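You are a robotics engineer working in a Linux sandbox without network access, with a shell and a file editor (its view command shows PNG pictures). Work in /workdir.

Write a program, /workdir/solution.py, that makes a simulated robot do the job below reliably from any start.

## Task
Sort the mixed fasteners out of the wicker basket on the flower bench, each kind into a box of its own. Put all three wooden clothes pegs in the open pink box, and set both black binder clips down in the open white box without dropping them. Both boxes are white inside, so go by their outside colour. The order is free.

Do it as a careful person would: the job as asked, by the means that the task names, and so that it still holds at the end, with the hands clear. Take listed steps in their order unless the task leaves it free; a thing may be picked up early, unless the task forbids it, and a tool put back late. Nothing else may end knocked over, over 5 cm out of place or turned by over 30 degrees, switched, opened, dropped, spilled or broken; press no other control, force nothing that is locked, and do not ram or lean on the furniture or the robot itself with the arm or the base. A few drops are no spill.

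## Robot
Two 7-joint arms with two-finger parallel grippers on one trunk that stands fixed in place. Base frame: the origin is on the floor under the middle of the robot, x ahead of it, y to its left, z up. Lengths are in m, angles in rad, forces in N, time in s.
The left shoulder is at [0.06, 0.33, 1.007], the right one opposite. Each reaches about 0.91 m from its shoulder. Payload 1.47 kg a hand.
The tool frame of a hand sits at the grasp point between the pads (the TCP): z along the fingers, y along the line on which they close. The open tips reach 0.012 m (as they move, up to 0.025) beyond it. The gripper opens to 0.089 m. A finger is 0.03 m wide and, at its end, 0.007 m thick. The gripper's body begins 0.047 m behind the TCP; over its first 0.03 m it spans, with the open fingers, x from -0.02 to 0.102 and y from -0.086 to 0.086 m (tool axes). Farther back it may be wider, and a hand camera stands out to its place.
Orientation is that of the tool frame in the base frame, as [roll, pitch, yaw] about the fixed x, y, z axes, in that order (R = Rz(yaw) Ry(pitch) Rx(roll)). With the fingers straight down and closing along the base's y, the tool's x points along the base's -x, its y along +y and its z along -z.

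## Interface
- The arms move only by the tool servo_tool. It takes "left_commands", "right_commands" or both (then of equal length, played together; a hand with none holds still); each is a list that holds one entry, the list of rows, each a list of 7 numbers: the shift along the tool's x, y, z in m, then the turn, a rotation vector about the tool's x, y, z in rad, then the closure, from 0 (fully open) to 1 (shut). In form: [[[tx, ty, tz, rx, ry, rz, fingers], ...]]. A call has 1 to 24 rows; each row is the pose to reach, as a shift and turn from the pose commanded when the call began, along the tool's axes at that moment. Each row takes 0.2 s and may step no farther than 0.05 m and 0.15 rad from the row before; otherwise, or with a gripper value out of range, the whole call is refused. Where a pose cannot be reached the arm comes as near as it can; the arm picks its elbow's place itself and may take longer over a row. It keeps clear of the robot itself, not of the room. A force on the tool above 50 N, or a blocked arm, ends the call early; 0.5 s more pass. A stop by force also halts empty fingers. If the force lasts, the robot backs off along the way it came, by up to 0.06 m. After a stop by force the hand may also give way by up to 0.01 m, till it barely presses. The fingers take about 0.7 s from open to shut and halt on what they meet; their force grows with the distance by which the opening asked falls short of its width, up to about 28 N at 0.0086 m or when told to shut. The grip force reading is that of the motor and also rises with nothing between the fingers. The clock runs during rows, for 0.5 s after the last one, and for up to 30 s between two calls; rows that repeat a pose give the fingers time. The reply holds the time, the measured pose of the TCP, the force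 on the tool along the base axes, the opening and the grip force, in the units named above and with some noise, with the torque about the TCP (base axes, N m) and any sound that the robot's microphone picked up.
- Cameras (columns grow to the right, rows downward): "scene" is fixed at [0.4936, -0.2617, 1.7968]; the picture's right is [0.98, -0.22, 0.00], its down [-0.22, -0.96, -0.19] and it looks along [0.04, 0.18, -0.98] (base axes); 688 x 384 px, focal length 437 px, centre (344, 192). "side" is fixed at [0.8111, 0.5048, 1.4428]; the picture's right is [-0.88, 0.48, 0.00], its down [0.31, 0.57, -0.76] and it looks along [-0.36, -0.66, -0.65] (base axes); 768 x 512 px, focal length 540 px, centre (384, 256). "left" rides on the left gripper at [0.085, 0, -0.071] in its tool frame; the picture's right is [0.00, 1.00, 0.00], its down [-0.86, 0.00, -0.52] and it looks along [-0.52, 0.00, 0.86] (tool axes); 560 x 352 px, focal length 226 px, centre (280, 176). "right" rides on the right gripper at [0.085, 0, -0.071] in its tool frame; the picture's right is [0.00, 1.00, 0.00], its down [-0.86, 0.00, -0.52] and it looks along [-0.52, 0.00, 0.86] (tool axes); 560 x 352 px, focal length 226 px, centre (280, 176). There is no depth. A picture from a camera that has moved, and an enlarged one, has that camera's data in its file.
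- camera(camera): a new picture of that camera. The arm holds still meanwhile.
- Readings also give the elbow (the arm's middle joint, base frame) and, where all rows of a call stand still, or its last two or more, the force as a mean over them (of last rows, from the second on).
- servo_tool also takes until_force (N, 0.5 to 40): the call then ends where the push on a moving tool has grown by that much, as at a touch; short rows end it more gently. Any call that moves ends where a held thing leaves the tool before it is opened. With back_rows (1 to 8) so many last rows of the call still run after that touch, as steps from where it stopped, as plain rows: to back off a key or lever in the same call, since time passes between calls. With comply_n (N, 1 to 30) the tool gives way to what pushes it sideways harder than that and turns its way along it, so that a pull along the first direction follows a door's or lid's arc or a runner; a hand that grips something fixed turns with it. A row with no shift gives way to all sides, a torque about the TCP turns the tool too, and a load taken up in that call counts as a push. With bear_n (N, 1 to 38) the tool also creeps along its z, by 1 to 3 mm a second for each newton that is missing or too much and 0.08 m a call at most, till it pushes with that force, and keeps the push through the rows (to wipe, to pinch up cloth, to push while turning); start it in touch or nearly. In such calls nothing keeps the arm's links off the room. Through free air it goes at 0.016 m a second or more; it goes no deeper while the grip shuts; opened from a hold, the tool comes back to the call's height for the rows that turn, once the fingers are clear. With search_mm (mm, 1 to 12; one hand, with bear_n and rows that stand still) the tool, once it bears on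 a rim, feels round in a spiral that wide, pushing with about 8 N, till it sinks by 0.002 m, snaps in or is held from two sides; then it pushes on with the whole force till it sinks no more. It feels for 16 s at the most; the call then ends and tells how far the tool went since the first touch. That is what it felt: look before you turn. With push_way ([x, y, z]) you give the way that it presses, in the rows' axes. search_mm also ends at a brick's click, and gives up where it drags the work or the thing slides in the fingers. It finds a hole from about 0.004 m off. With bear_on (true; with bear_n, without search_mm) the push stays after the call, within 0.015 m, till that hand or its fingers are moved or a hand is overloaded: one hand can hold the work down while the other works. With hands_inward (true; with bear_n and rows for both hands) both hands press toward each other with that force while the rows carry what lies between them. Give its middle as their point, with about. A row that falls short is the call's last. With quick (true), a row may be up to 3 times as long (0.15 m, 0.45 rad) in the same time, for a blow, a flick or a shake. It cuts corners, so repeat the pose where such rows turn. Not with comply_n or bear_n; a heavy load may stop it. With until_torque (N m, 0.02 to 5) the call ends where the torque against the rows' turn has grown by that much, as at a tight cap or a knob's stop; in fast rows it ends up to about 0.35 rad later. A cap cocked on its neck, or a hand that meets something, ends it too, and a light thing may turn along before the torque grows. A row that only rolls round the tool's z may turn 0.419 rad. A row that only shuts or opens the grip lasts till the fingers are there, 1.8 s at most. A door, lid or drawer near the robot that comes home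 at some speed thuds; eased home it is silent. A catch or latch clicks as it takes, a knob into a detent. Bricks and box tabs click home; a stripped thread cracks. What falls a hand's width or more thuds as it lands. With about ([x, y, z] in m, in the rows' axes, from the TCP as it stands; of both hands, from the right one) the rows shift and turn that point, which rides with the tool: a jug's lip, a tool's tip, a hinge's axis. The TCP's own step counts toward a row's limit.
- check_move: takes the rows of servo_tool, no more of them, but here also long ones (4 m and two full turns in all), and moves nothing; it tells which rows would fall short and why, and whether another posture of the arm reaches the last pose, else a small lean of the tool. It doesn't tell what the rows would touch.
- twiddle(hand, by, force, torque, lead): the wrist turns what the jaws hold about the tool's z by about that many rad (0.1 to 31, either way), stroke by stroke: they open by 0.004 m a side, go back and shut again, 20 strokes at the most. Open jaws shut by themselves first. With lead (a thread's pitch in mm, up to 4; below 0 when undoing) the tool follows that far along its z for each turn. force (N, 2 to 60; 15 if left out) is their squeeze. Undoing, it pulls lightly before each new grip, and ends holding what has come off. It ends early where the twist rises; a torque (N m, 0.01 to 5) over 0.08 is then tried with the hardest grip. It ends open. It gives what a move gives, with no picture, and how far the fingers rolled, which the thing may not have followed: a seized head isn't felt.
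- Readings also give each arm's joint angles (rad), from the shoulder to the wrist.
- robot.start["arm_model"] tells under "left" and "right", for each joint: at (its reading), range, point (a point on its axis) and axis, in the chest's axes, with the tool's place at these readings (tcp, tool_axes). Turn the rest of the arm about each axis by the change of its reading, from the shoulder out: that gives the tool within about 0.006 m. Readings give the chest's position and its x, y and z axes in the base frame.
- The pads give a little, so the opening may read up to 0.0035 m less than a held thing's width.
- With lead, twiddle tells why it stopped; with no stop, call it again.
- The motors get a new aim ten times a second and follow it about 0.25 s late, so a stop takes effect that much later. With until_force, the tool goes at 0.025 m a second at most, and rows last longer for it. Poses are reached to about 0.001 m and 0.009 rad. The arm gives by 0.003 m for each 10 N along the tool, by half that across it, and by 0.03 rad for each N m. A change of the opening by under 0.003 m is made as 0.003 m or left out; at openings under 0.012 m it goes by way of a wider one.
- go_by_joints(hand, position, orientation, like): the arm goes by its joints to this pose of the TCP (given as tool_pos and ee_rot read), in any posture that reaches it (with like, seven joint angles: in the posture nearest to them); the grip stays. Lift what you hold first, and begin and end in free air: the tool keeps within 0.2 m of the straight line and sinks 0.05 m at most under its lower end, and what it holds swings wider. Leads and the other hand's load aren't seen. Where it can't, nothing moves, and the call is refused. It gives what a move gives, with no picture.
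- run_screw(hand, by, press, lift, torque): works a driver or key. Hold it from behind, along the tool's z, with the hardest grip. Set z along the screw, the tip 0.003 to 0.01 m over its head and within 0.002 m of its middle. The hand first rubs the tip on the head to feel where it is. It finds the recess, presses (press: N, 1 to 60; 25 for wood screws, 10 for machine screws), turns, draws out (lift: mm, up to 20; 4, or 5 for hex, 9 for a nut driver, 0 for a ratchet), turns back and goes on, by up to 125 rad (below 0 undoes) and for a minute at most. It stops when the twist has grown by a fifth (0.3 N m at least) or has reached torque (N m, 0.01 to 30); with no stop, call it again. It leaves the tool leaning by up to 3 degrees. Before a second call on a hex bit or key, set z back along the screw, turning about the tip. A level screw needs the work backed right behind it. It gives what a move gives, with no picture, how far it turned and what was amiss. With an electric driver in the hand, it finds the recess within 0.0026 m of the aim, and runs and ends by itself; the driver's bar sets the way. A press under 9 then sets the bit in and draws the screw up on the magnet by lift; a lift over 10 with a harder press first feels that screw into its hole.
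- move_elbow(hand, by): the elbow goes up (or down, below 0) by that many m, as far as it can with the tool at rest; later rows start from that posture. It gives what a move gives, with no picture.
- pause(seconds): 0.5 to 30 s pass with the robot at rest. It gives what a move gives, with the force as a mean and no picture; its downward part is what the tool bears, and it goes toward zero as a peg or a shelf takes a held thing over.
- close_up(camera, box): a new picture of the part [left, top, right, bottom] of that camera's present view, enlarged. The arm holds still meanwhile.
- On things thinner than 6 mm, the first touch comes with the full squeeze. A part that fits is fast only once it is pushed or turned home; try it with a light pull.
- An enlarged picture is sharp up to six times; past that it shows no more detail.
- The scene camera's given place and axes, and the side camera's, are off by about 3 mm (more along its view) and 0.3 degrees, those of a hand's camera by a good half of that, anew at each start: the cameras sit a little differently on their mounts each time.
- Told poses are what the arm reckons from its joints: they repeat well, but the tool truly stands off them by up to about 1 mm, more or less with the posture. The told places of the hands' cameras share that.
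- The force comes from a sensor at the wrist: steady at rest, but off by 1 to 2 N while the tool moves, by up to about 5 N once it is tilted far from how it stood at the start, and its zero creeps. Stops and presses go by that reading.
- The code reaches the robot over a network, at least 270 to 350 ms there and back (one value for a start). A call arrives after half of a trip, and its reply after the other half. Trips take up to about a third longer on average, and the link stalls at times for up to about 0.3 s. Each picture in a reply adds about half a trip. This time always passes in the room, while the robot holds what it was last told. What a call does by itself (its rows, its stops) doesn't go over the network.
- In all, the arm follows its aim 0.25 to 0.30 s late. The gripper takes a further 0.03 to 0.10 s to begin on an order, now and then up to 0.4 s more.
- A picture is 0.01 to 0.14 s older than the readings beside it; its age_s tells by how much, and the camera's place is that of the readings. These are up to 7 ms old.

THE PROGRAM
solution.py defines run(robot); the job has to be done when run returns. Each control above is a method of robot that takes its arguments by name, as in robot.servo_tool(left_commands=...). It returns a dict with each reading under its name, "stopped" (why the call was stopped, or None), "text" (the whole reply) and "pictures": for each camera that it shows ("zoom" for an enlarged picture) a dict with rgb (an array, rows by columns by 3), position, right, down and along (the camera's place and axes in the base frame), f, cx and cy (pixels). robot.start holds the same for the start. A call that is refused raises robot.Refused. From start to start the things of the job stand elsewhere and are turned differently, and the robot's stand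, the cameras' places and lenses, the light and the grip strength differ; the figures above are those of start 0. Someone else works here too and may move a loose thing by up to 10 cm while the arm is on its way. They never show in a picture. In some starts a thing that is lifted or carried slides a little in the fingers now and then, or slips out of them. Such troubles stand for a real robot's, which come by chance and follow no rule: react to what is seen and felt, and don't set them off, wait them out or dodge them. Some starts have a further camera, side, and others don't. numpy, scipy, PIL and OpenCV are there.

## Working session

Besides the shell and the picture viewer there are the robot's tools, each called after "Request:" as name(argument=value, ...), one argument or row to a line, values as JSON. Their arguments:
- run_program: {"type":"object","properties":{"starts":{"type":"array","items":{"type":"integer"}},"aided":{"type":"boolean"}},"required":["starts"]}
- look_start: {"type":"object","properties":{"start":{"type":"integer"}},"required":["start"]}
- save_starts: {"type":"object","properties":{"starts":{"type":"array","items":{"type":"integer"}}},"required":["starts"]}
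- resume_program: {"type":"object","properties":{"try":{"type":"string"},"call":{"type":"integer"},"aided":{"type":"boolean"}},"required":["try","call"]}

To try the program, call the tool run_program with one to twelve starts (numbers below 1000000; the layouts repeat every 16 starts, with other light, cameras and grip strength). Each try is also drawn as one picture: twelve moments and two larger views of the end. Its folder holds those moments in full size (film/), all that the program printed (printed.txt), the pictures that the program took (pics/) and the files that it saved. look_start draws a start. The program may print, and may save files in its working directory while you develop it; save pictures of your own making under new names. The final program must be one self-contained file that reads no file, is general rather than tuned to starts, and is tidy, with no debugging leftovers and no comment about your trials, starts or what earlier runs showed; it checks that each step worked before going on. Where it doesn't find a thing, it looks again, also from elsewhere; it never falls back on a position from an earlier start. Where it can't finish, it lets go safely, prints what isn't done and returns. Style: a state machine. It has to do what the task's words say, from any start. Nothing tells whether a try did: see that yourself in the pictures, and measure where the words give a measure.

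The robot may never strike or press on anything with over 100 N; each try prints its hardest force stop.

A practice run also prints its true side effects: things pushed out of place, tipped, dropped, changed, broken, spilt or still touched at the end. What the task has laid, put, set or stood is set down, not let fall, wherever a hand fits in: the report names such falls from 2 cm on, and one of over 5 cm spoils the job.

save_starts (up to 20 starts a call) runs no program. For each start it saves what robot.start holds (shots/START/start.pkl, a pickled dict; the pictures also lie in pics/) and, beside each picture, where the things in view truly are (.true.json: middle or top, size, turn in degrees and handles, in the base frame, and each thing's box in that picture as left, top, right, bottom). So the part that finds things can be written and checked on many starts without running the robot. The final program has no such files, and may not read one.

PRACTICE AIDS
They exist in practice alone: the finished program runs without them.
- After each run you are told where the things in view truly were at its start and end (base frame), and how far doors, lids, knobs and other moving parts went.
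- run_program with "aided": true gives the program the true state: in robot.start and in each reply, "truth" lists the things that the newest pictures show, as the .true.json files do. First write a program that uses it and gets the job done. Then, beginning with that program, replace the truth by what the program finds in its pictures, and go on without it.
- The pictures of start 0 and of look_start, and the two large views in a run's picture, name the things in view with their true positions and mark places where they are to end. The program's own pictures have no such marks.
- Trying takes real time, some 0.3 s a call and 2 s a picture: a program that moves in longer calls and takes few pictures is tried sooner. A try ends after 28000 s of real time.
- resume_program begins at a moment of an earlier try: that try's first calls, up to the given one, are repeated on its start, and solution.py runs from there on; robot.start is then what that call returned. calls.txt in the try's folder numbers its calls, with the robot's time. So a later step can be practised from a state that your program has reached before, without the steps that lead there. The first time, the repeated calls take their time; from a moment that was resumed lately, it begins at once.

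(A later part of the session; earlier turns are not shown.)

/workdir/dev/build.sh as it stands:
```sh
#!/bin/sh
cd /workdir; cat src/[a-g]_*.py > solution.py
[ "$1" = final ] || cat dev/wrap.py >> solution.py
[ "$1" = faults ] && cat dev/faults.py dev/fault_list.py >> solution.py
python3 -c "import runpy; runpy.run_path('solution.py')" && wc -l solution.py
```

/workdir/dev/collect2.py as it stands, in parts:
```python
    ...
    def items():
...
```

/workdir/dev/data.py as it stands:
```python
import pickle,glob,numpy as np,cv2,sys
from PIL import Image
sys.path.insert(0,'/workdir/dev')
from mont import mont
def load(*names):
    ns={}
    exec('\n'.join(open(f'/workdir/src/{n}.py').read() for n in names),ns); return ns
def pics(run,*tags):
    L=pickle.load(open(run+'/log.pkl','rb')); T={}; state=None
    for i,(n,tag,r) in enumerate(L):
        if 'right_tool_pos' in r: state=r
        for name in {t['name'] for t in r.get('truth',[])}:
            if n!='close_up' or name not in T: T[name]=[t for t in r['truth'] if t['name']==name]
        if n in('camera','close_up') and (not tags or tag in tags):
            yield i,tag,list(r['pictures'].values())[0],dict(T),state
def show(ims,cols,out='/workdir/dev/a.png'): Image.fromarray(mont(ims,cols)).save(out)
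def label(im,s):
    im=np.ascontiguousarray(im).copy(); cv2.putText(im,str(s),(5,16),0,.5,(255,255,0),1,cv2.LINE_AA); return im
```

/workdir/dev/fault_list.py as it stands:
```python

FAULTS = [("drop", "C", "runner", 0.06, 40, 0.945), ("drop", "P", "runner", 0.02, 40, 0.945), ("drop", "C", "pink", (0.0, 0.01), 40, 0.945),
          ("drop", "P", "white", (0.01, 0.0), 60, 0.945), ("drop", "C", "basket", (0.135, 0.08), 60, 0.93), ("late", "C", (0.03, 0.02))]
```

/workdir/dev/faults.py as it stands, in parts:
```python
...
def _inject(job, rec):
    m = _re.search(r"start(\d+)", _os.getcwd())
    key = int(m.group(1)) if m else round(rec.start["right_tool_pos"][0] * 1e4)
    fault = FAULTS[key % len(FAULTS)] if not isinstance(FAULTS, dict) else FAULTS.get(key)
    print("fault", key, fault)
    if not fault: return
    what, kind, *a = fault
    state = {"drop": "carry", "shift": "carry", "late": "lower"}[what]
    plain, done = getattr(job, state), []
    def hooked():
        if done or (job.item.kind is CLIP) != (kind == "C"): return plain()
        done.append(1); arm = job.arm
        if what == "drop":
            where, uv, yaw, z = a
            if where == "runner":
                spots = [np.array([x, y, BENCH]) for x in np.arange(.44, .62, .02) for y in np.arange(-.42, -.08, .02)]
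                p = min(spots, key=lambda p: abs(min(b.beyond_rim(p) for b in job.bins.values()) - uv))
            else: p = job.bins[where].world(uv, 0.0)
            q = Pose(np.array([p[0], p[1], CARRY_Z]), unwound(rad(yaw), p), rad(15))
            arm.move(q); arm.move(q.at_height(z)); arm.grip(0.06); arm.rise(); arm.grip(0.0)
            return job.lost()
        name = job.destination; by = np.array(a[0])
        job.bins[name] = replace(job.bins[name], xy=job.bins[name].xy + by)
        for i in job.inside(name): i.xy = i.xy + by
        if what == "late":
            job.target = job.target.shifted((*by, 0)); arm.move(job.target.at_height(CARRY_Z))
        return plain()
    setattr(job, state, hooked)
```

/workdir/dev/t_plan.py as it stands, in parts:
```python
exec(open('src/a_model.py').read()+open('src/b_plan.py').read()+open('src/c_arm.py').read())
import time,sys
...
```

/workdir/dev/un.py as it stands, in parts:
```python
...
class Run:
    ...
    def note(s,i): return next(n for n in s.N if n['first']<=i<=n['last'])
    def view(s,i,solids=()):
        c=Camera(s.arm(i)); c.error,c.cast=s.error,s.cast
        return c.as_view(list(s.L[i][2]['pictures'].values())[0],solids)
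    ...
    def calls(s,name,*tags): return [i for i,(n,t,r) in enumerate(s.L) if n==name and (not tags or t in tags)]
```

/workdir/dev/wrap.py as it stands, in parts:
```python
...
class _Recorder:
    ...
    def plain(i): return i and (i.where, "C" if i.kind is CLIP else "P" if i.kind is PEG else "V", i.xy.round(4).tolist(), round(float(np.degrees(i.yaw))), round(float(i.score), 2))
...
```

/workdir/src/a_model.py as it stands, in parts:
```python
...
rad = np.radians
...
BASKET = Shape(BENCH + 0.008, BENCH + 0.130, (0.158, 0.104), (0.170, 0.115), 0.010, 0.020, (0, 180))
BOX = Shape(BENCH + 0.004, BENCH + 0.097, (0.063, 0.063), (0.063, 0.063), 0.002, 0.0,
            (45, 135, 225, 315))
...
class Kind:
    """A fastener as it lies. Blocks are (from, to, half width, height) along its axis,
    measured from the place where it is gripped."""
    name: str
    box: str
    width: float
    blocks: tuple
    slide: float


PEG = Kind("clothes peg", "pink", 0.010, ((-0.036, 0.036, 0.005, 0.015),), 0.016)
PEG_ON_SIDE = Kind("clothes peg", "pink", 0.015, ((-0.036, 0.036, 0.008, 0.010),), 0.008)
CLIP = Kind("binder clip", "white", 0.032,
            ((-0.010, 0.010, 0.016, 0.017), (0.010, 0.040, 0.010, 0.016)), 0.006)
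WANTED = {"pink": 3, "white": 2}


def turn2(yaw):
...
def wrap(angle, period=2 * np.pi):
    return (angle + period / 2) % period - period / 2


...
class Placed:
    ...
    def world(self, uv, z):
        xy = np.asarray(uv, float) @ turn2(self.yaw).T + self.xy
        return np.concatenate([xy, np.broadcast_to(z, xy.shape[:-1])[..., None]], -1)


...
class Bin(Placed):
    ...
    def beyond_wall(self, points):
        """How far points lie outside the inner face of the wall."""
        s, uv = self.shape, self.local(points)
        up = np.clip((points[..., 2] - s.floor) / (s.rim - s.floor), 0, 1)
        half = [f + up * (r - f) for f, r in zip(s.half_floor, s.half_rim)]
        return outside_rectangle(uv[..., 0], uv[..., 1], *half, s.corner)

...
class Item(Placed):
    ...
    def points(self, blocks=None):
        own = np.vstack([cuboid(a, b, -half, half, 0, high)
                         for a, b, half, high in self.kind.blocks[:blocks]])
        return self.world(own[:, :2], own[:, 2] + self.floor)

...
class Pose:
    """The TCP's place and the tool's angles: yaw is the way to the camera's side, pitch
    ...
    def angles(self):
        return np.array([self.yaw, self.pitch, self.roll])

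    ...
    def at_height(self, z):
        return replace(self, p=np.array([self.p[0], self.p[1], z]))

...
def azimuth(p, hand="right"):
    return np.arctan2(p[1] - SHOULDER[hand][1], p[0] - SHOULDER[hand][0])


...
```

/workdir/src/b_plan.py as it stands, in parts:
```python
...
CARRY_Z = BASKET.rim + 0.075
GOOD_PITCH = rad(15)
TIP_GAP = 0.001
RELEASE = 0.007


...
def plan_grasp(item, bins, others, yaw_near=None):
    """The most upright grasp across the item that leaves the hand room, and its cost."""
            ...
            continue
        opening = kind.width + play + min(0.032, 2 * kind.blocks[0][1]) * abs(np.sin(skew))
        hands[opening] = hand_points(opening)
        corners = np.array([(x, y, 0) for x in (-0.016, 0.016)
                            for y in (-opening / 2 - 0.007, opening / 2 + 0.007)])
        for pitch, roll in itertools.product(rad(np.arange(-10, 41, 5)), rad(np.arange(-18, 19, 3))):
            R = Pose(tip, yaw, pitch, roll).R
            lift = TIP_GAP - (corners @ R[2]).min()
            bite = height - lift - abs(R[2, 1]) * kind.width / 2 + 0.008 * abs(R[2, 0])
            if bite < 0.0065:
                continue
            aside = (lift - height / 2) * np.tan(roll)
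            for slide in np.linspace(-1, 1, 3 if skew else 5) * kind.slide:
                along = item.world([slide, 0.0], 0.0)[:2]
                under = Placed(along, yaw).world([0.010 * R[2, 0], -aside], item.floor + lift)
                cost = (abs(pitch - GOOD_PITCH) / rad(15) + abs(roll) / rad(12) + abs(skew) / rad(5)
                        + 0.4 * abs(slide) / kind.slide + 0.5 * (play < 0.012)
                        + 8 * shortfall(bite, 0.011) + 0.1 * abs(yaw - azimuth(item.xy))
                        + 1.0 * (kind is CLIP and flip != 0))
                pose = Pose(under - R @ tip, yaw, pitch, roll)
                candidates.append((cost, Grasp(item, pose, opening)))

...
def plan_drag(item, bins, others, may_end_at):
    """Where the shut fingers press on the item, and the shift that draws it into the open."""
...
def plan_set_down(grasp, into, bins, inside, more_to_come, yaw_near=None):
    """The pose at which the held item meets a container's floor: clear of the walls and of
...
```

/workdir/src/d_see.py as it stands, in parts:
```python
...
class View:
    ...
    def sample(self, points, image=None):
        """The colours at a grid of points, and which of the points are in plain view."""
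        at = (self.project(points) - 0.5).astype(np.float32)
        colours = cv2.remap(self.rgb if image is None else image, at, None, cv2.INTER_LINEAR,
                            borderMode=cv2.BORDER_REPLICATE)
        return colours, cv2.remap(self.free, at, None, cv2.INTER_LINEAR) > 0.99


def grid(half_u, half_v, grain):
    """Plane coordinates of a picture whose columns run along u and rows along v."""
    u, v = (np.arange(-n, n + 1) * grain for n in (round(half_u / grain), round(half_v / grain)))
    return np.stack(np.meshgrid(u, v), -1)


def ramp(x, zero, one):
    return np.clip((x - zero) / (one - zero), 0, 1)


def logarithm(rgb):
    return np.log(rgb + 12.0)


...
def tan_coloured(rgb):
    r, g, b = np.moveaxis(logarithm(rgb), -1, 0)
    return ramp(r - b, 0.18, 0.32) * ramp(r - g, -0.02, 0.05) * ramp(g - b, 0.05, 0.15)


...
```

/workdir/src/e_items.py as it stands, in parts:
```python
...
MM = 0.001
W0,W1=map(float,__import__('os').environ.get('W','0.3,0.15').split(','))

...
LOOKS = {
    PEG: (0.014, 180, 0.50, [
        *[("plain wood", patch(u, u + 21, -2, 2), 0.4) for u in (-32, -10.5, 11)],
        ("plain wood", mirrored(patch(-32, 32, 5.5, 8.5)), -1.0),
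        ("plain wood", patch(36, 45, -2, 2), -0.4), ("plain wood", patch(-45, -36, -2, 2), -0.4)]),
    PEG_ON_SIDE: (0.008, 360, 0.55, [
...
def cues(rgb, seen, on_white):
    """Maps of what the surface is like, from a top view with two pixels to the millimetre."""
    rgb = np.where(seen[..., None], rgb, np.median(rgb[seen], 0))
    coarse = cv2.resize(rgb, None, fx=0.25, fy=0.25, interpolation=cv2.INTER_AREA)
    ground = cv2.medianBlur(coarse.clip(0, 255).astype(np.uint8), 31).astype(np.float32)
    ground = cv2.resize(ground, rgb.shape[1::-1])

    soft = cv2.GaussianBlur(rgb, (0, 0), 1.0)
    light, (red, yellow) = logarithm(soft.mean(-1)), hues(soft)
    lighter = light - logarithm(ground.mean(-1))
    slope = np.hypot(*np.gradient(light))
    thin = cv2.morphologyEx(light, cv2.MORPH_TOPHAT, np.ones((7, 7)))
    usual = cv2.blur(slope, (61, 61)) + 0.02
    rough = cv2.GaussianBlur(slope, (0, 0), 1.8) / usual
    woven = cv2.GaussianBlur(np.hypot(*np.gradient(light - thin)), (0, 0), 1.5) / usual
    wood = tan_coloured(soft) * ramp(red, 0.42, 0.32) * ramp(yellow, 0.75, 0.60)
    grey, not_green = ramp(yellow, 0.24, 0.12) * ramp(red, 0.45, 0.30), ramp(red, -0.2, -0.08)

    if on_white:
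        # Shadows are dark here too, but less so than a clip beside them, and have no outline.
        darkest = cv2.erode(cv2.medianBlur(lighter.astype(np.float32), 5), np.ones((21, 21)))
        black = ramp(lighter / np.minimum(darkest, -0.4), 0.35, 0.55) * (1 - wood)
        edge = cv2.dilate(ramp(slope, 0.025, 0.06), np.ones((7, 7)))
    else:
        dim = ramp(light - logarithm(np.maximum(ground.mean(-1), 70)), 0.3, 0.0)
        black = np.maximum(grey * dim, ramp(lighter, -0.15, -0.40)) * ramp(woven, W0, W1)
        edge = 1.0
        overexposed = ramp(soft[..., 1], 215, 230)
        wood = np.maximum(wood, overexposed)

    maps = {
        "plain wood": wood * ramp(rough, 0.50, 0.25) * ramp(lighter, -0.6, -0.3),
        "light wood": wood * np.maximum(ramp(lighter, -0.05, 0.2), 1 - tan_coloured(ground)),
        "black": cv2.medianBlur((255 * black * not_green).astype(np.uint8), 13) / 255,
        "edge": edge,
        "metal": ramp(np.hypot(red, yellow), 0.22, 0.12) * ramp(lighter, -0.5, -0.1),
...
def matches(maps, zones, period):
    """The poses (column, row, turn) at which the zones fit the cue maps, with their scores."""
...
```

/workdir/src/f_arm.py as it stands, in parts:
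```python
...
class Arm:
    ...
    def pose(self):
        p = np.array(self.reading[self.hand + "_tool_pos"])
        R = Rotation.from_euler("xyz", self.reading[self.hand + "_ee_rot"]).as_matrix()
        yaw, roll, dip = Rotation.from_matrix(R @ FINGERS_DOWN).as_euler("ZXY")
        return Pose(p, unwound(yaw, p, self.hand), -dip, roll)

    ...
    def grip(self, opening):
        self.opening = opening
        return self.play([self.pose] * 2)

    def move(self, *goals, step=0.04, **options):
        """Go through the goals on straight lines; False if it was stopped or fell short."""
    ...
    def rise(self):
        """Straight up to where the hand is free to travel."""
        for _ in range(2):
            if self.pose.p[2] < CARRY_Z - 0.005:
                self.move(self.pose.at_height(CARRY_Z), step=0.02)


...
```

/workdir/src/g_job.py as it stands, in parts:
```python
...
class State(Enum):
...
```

View /workdir/dev/a.png

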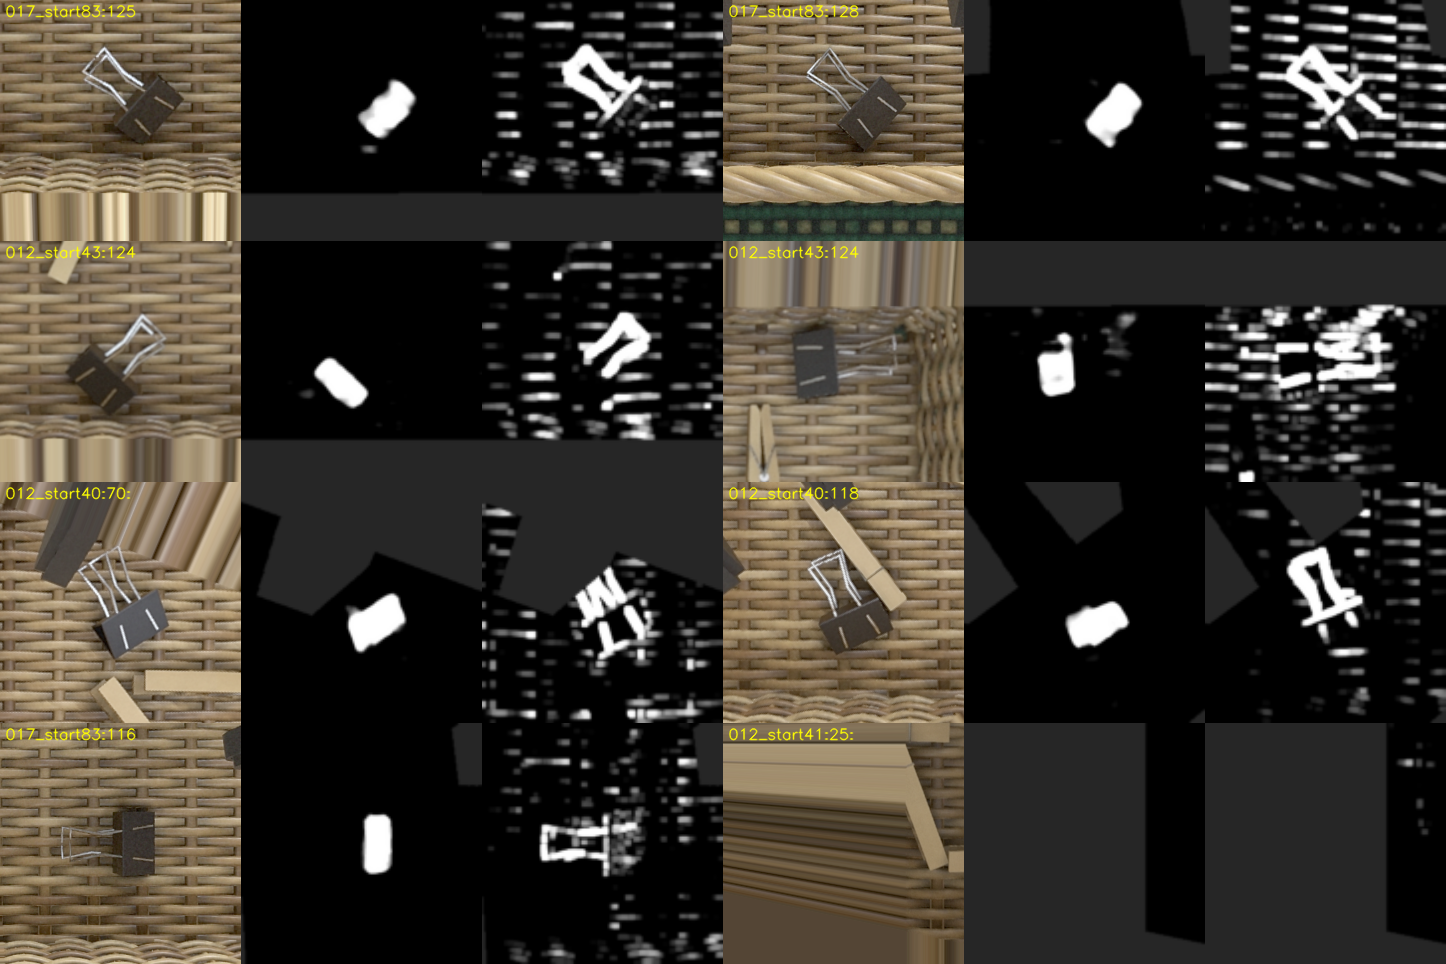

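```bash
cd /workdir/dev; for w in 0.4,0.2 0.5,0.25; do W=$w python3 t_items.py basketz hoverz benchz| grep -v ' - P ' | grep -v '^[PV] '; done
```

```text
122 time 5.932764524319133
C 157 score pct [0.48 0.72 0.8  0.86] err mean [1.9 0.4] p95 [4.2 4.9 3. ] | false []
11
012_start41 158 benchz C - 0 0 0 0
012_start41 69 basketz C C 0.48 -0.03 3.43 2.3
Still running in the background as job /tmp/bash_jobs.1000/f69d9ce37210 (pid 5104).
```

```bash
cat /tmp/bash_jobs.1000/f69d9ce37210/stdout | tail -6; cd /workdir/dev; W=0.5,0.25 python3 t_feat.py 012_start41:69:c:0 012_start41:69:c:1 010_start6:64:c:0 010_start6:64:c:1 012_start41:158:c:0 012_start41:158:c:1 012_start43:124:c:0 012_start43:124:c:1 017_start83:125:0.66:0.065
```

```text
012_start41 158 benchz C - 0 0 0 0
012_start41 69 basketz C C 0.48 -0.03 3.43 2.3
122 time 5.836591722535306
C 157 score pct [0.53 0.73 0.84 0.89] err mean [2.  0.5] p95 [4.3 4.9 3.3] | false []
10
012_start41 158 benchz C - 0 0 0 0
numpy/_core/fromnumeric.py:3860: RuntimeWarning: Mean of empty slice.
  return _methods._mean(a, axis=axis, dtype=dtype,
numpy/_core/_methods.py:136: RuntimeWarning: invalid value encountered in divide
  ret = um.true_divide(
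/workdir/dev/t_feat.py:14: RuntimeWarning: invalid value encountered in cast
  ground = cv2.resize(cv2.medianBlur(coarse.clip(0, 255).astype(np.uint8), 31).astype(np.float32), rgb.shape[1::-1])
numpy/lib/_function_base_impl.py:1305: RuntimeWarning: overflow encountered in subtract
  out[tuple(slice1)] = (f[tuple(slice4)] - f[tuple(slice2)]) / (2. * ax_dx)
<string>:696: RuntimeWarning: invalid value encountered in cast
<string>:725: RuntimeWarning: invalid value encountered in cast
```

View /workdir/dev/a.png

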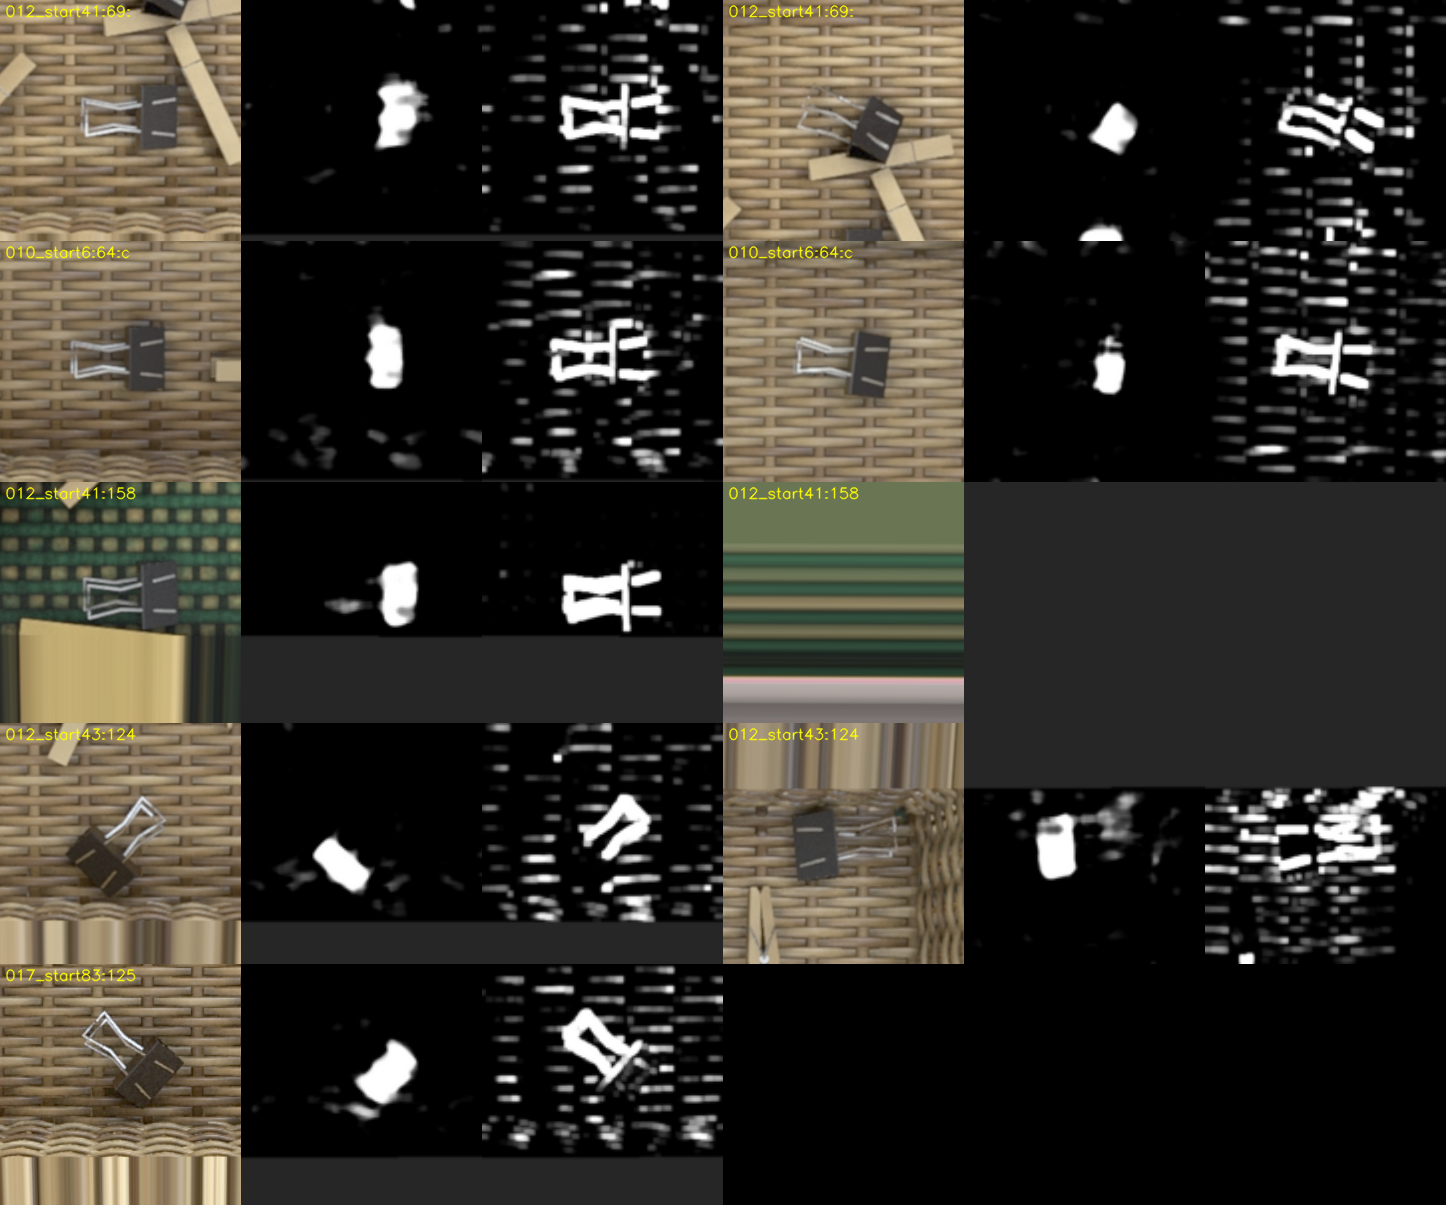

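```bash
cd /workdir; python3 - <<'E'
p='src/e_items.py'; s=open(p).read()
s=s.replace("np.gradient(light - thin))","np.gradient(cv2.morphologyEx(light,cv2.MORPH_OPEN,np.ones((int(WK),)*2))))")
s=s.replace("W0,W1=map(float,__import__('os').environ.get('W','0.3,0.15').split(','))","W0,W1,WK=map(float,__import__('os').environ.get('W','0.5,0.25,7').split(','))")
open(p,'w').write(s)
E
cat > dev/t_clip.py <<'E'
"""Clip detector on cached top views of unmoved clips (unaided runs) and of truth-labelled ones."""
from un import *
import os
from multiprocessing import Pool
cv2.setNumThreads(1)
CACHE='/tmp/clipviews.pkl'
def collect(r):
    R=Run(r.split('/')[-1]); b=R.bins['basket'].xy; c=np.array([np.round((b[0]-.03)/.05)*.05+.03,np.round(b[1]/.05)*.05]); out=[]
    for i in R.calls('close_up','approach','inspect'):
        n=R.note(i); v=R.view(i)
        its=[n['item']] if n['state']=='approach' else n['items']
        for t in (c+(0.05,-0.021),c+(0,-0.106)):
            if any(it and it[1]=='C' and it[0]=='basket' and np.linalg.norm(it[2]-t)<.008 and abs(it[3]-90)<10 for it in its):
                rgb,seen=v.sample(Placed(t,np.pi/2).world(grid(.07,.06,.0005),BASKET.floor+.008))
                out.append((R.name[-11:],i,n['state'],rgb.astype(np.float16),seen))
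    return out
def one(a):
    name,i,st,rgb,seen=a; top,period,least,zones=LOOKS[CLIP]
    M=cues(rgb.astype(np.float32),seen,False); M={k:m[20:-20,30:-10] for k,m in M.items()}
    F=sorted(matches(M,zones,period),key=lambda f:-f[0]); s,x=F[0] if F else (0,np.zeros(3))
    return name,i,st,s,x[0]+30-70,x[1]+20-60,np.degrees(wrap(x[2]))
if __name__=='__main__':
    with Pool(2) as p:
        if not os.path.exists(CACHE): pickle.dump(sum(p.map(collect,[r for r in sorted(glob.glob('/workdir/runs/01[3457]*')) if '014_start49' not in r]),[]),open(CACHE,'wb'))
        O=p.map(one,pickle.load(open(CACHE,'rb')))
    for st in('inspect','approach'):
        g=np.array([o[3:] for o in O if o[2]==st]); print(st,len(g),'score',np.percentile(g[:,0],[0,5,50]).round(2),'mean',g[:,1:].mean(0).round(1),'sd',g[:,1:].std(0).round(2),'max',np.abs(g[:,1:]-g[:,1:].mean(0)).max(0).round(1))
E
cd dev; time W=0.5,0.25,7 python3 t_clip.py; W=0.5,0.25,9 python3 t_clip.py;  W=0.4,0.2,9 python3 t_clip.py; W=0.4,0.2,11 python3 t_clip.py; cp ../src/e_items.py /tmp/e_new.py; cp /tmp/e_old.py ../src/e_items.py; python3 t_clip.py; cp /tmp/e_new.py ../src/e_items.py
```

```text
inspect 187 score [0.65 0.74 0.92] mean [ 2.   0.2 -1.5] sd [1.27 1.17 1.33] max [3.8 2.3 2.9]
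approach 44 score [0.8  0.84 0.88] mean [ 2.  -0.3 -0.3] sd [1.2  0.97 0.47] max [3.2 1.8 1.5]
inspect 187 score [0.84 0.87 0.91] mean [ 2.1  0.2 -1.6] sd [1.32 1.2  1.38] max [3.6 2.3 2.7]
approach 44 score [0.8  0.83 0.89] mean [ 2.1 -0.3 -0.2] sd [1.13 0.98 0.43] max [3.1 1.7 1.6]
inspect 187 score [0.81 0.85 0.92] mean [ 2.   0.1 -1.3] sd [1.31 1.15 1.22] max [3.7 2.3 2.5]
approach 44 score [0.8  0.82 0.87] mean [ 1.9 -0.3 -0.3] sd [1.2  1.   0.45] max [2.9 1.7 1.2]
inspect 187 score [0.81 0.86 0.91] mean [ 2.1  0.1 -1.5] sd [1.3  1.19 1.33] max [3.6 2.4 2.7]
approach 44 score [0.79 0.82 0.86] mean [ 1.9 -0.3 -0.3] sd [1.21 0.99 0.5 ] max [2.9 1.8 1.4]
inspect 187 score [0.66 0.72 0.77] mean [ 2.2  0.2 -1.8] sd [1.74 1.25 1.52] max [3.9 2.2 3.3]
approach 44 score [0.5  0.63 0.71] mean [ 3.2 -0.1 -0.9] sd [1.06 1.05 1.14] max [2.7 2.  3.2]
real	1m15.853s
user	2m26.663s
sys	0m1.430s
```

```bash
cd /workdir; python3 - <<'E'
p='src/e_items.py'; s=open(p).read()
s=s.replace("W0,W1,WK=map(float,__import__('os').environ.get('W','0.5,0.25,7').split(','))\n","")
old=s[s.index("    slope = np.hypot(*np.gradient(light))\n"):s.index("    wood = tan_coloured(soft)")]
new='''    slope = np.hypot(*np.gradient(light))
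    usual_slope = cv2.blur(slope, (61, 61)) + 0.02
    rough = cv2.GaussianBlur(slope, (0, 0), 1.8) / usual_slope
    thin = cv2.morphologyEx(light, cv2.MORPH_TOPHAT, np.ones((7, 7)))
'''
s=s.replace(old,new)
old=s[s.index("        dim = ramp(light - "):s.index("        overexposed =")]
new='''        # A clip may mirror the wicker's colour, but apart from its wires it has no weave.
        unwired = cv2.morphologyEx(light, cv2.MORPH_OPEN, np.ones((9, 9)))
        weave = cv2.GaussianBlur(np.hypot(*np.gradient(unwired)), (0, 0), 1.5) / usual_slope
        dim = ramp(light - logarithm(np.maximum(ground.mean(-1), 70)), 0.3, 0.0)
        black = np.maximum(grey * dim, ramp(lighter, -0.15, -0.40)) * ramp(weave, 0.45, 0.20)
        edge = 1.0
'''
s=s.replace(old,new)
open(p,'w').write(s)

p='src/a_model.py'; s=open(p).read()
old=s[s.index('    """A fastener as it lies.'):s.index('WANTED = ')]
new='''    """A fastener as it lies. Blocks are (from, to, half width, height) along its axis,
    measured from the place where it is gripped. The grip may slide so far from there, and
    only over the tall stretch does the first block have its full height."""
    name: str
    box: str
    width: float
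    blocks: tuple
    slide: float
    tall: tuple = (-0.036, 0.036)


PEG = Kind("clothes peg", "pink", 0.010, ((-0.036, 0.036, 0.005, 0.015),), 0.016)
PEG_ON_SIDE = Kind("clothes peg", "pink", 0.015, ((-0.036, 0.036, 0.008, 0.010),), 0.008)
CLIP = Kind("binder clip", "white", 0.032,
            ((-0.010, 0.010, 0.016, 0.017), (0.010, 0.040, 0.010, 0.016)), 0.006, (0.005, 0.005))
'''
s=s.replace(old,new); open(p,'w').write(s)

p='src/b_plan.py'; s=open(p).read()
old=s[s.index("            bite = height - lift"):s.index("                along = item.world([slide")]
new='''            aside, slope = (lift - height / 2) * np.tan(roll), R[2, 0] * np.cos(flip)
            for slide in np.linspace(-1, 1, 3 if skew else 5) * kind.slide:
                contact = np.clip(slide - 0.008 * np.sign(slope), *kind.tall)
                bite = height - lift - abs(R[2, 1]) * kind.width / 2 - slope * (contact - slide)
                if bite < LEAST_BITE:
                    continue
'''
s=s.replace(old,new)
s=s.replace("TIP_GAP = 0.001\n","TIP_GAP = 0.001\nLEAST_BITE = 0.0065\n")
open(p,'w').write(s)
E
cat > dev/t_cover.py <<'E'
"""Share of random poses in the basket that have a grasp, a drag, and a set-down."""
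from un import *
from multiprocessing import Pool
from collections import Counter
B=Bin(np.array([.58,.05]),rad(90),BASKET); X=Bin(np.array([.52,-.3]),rad(10),BOX)
def one(seed):
    g=np.random.default_rng(seed); kind={'C':CLIP,'P':PEG,'V':PEG_ON_SIDE}[sys.argv[1]]
    while True:
        it=Item(B.world(g.uniform(-1,1,2)*BASKET.half_floor,0)[:2],g.uniform(-np.pi,np.pi),kind,BASKET.floor,'basket')
        w=-B.beyond_wall(it.points()).max()
        if w>0: break
    p,c=plan_grasp(it,[B,X],[]); d=None
    if p is None or c>9: d=plan_drag(it,[B,X],[],lambda xy:True)
    return w,c,p and tuple(np.degrees(p.pose.angles[1:]).round()),d is not None,p and plan_set_down(p,X,[B,X],[],True) is not None
if __name__=='__main__':
    with Pool(2) as P: O=P.map(one,range(int(sys.argv[2])))
    print(Counter(('easy' if o[1]<=9 else 'awkward' if o[2] else 'none','drag' if o[3] else '',o[4]) for o in O))
    print(Counter((int(o[2][0]),abs(int(o[2][1]))) for o in O if o[2]).most_common())
E
cd dev; time python3 t_cover.py C 200; python3 - <<'E'
from un import *
B=Bin(np.array([.58,.05]),rad(90),BASKET)
for xy,yaw in (((.6284,.0336),87),((.632,.031),90),((.63,.03),90),((.666,.055),135),((.58,-.054),90)):
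    g,c=plan_grasp(Item(np.array(xy),rad(yaw),CLIP,BASKET.floor,'basket'),[B],[]); print(g and (np.degrees(g.pose.angles).round(),g.opening),c)
E
```

```text
Counter({('easy', '', True): 165, ('none', 'drag', None): 34, ('awkward', 'drag', True): 1})
[((15, 0), 55), ((25, 0), 17), ((5, 0), 10), ((20, 0), 8), ((5, 6), 8), ((10, 0), 8), ((0, 12), 8), ((-5, 0), 7), ((0, 9), 3), ((25, 9), 3), ((20, 3), 3), ((0, 6), 3), ((15, 3), 2), ((5, 9), 2), ((35, 0), 2), ((0, 3), 2), ((10, 6), 2), ((-10, 6), 2), ((20, 6), 2), ((10, 3), 2), ((35, 6), 2), ((0, 0), 2), ((-10, 0), 2), ((10, 9), 1), ((-5, 3), 1), ((-10, 9), 1), ((40, 3), 1), ((-5, 6), 1), ((15, 6), 1), ((30, 3), 1), ((-10, 3), 1), ((30, 0), 1), ((-5, 9), 1), ((15, 9), 1)]
(array([ 87.,   0., -12.]), np.float64(0.044)) 3.4768450255857113
(array([ 90.,   0., -12.]), np.float64(0.041)) 4.786197297684627
(array([ 90.,   0., -12.]), np.float64(0.044)) 3.8443845631796685
None inf
(array([90.,  0.,  0.]), np.float64(0.044)) 1.2378755391382066
real	0m40.418s
user	1m18.651s
sys	0m0.140s
```

```bash
cd /workdir; python3 - <<'E'
p='dev/faults.py'; s=open(p).read()
s=s.replace('''    what, kind, *a = fault
''','''    what, kind, *a = fault
    if what == "scatter":
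        global MOST_VISITS
        MOST_VISITS = 30 + 3 * a[0]; rng, left, plain = np.random.default_rng(key), [a[0]], job.carry
        def scatter():
            if not left[0]: return plain()
            left[0] -= 1; arm = job.arm; half = np.array(BASKET.half_floor)
            uv = rng.uniform(-1, 1, 2) * (half - 0.03); k = rng.integers(2); uv[k] = np.sign(uv[k]) * (half[k] - rng.uniform(0.012, 0.035))
            p = job.bins["basket"].world(uv, CARRY_Z)
            q = Pose(p, azimuth(p) + rng.uniform(-2, 2), job.plan.pose.pitch)
            arm.move(q); arm.move(q.at_height(0.915)); arm.grip(0.06); arm.rise()
            return State.INSPECT
        job.carry = scatter
        return
''')
open(p,'w').write(s)
E
echo 'FAULTS = [("scatter", "", 7)]' > dev/fault_list.py; dev/build.sh faults
```

```text
1388 solution.py
```

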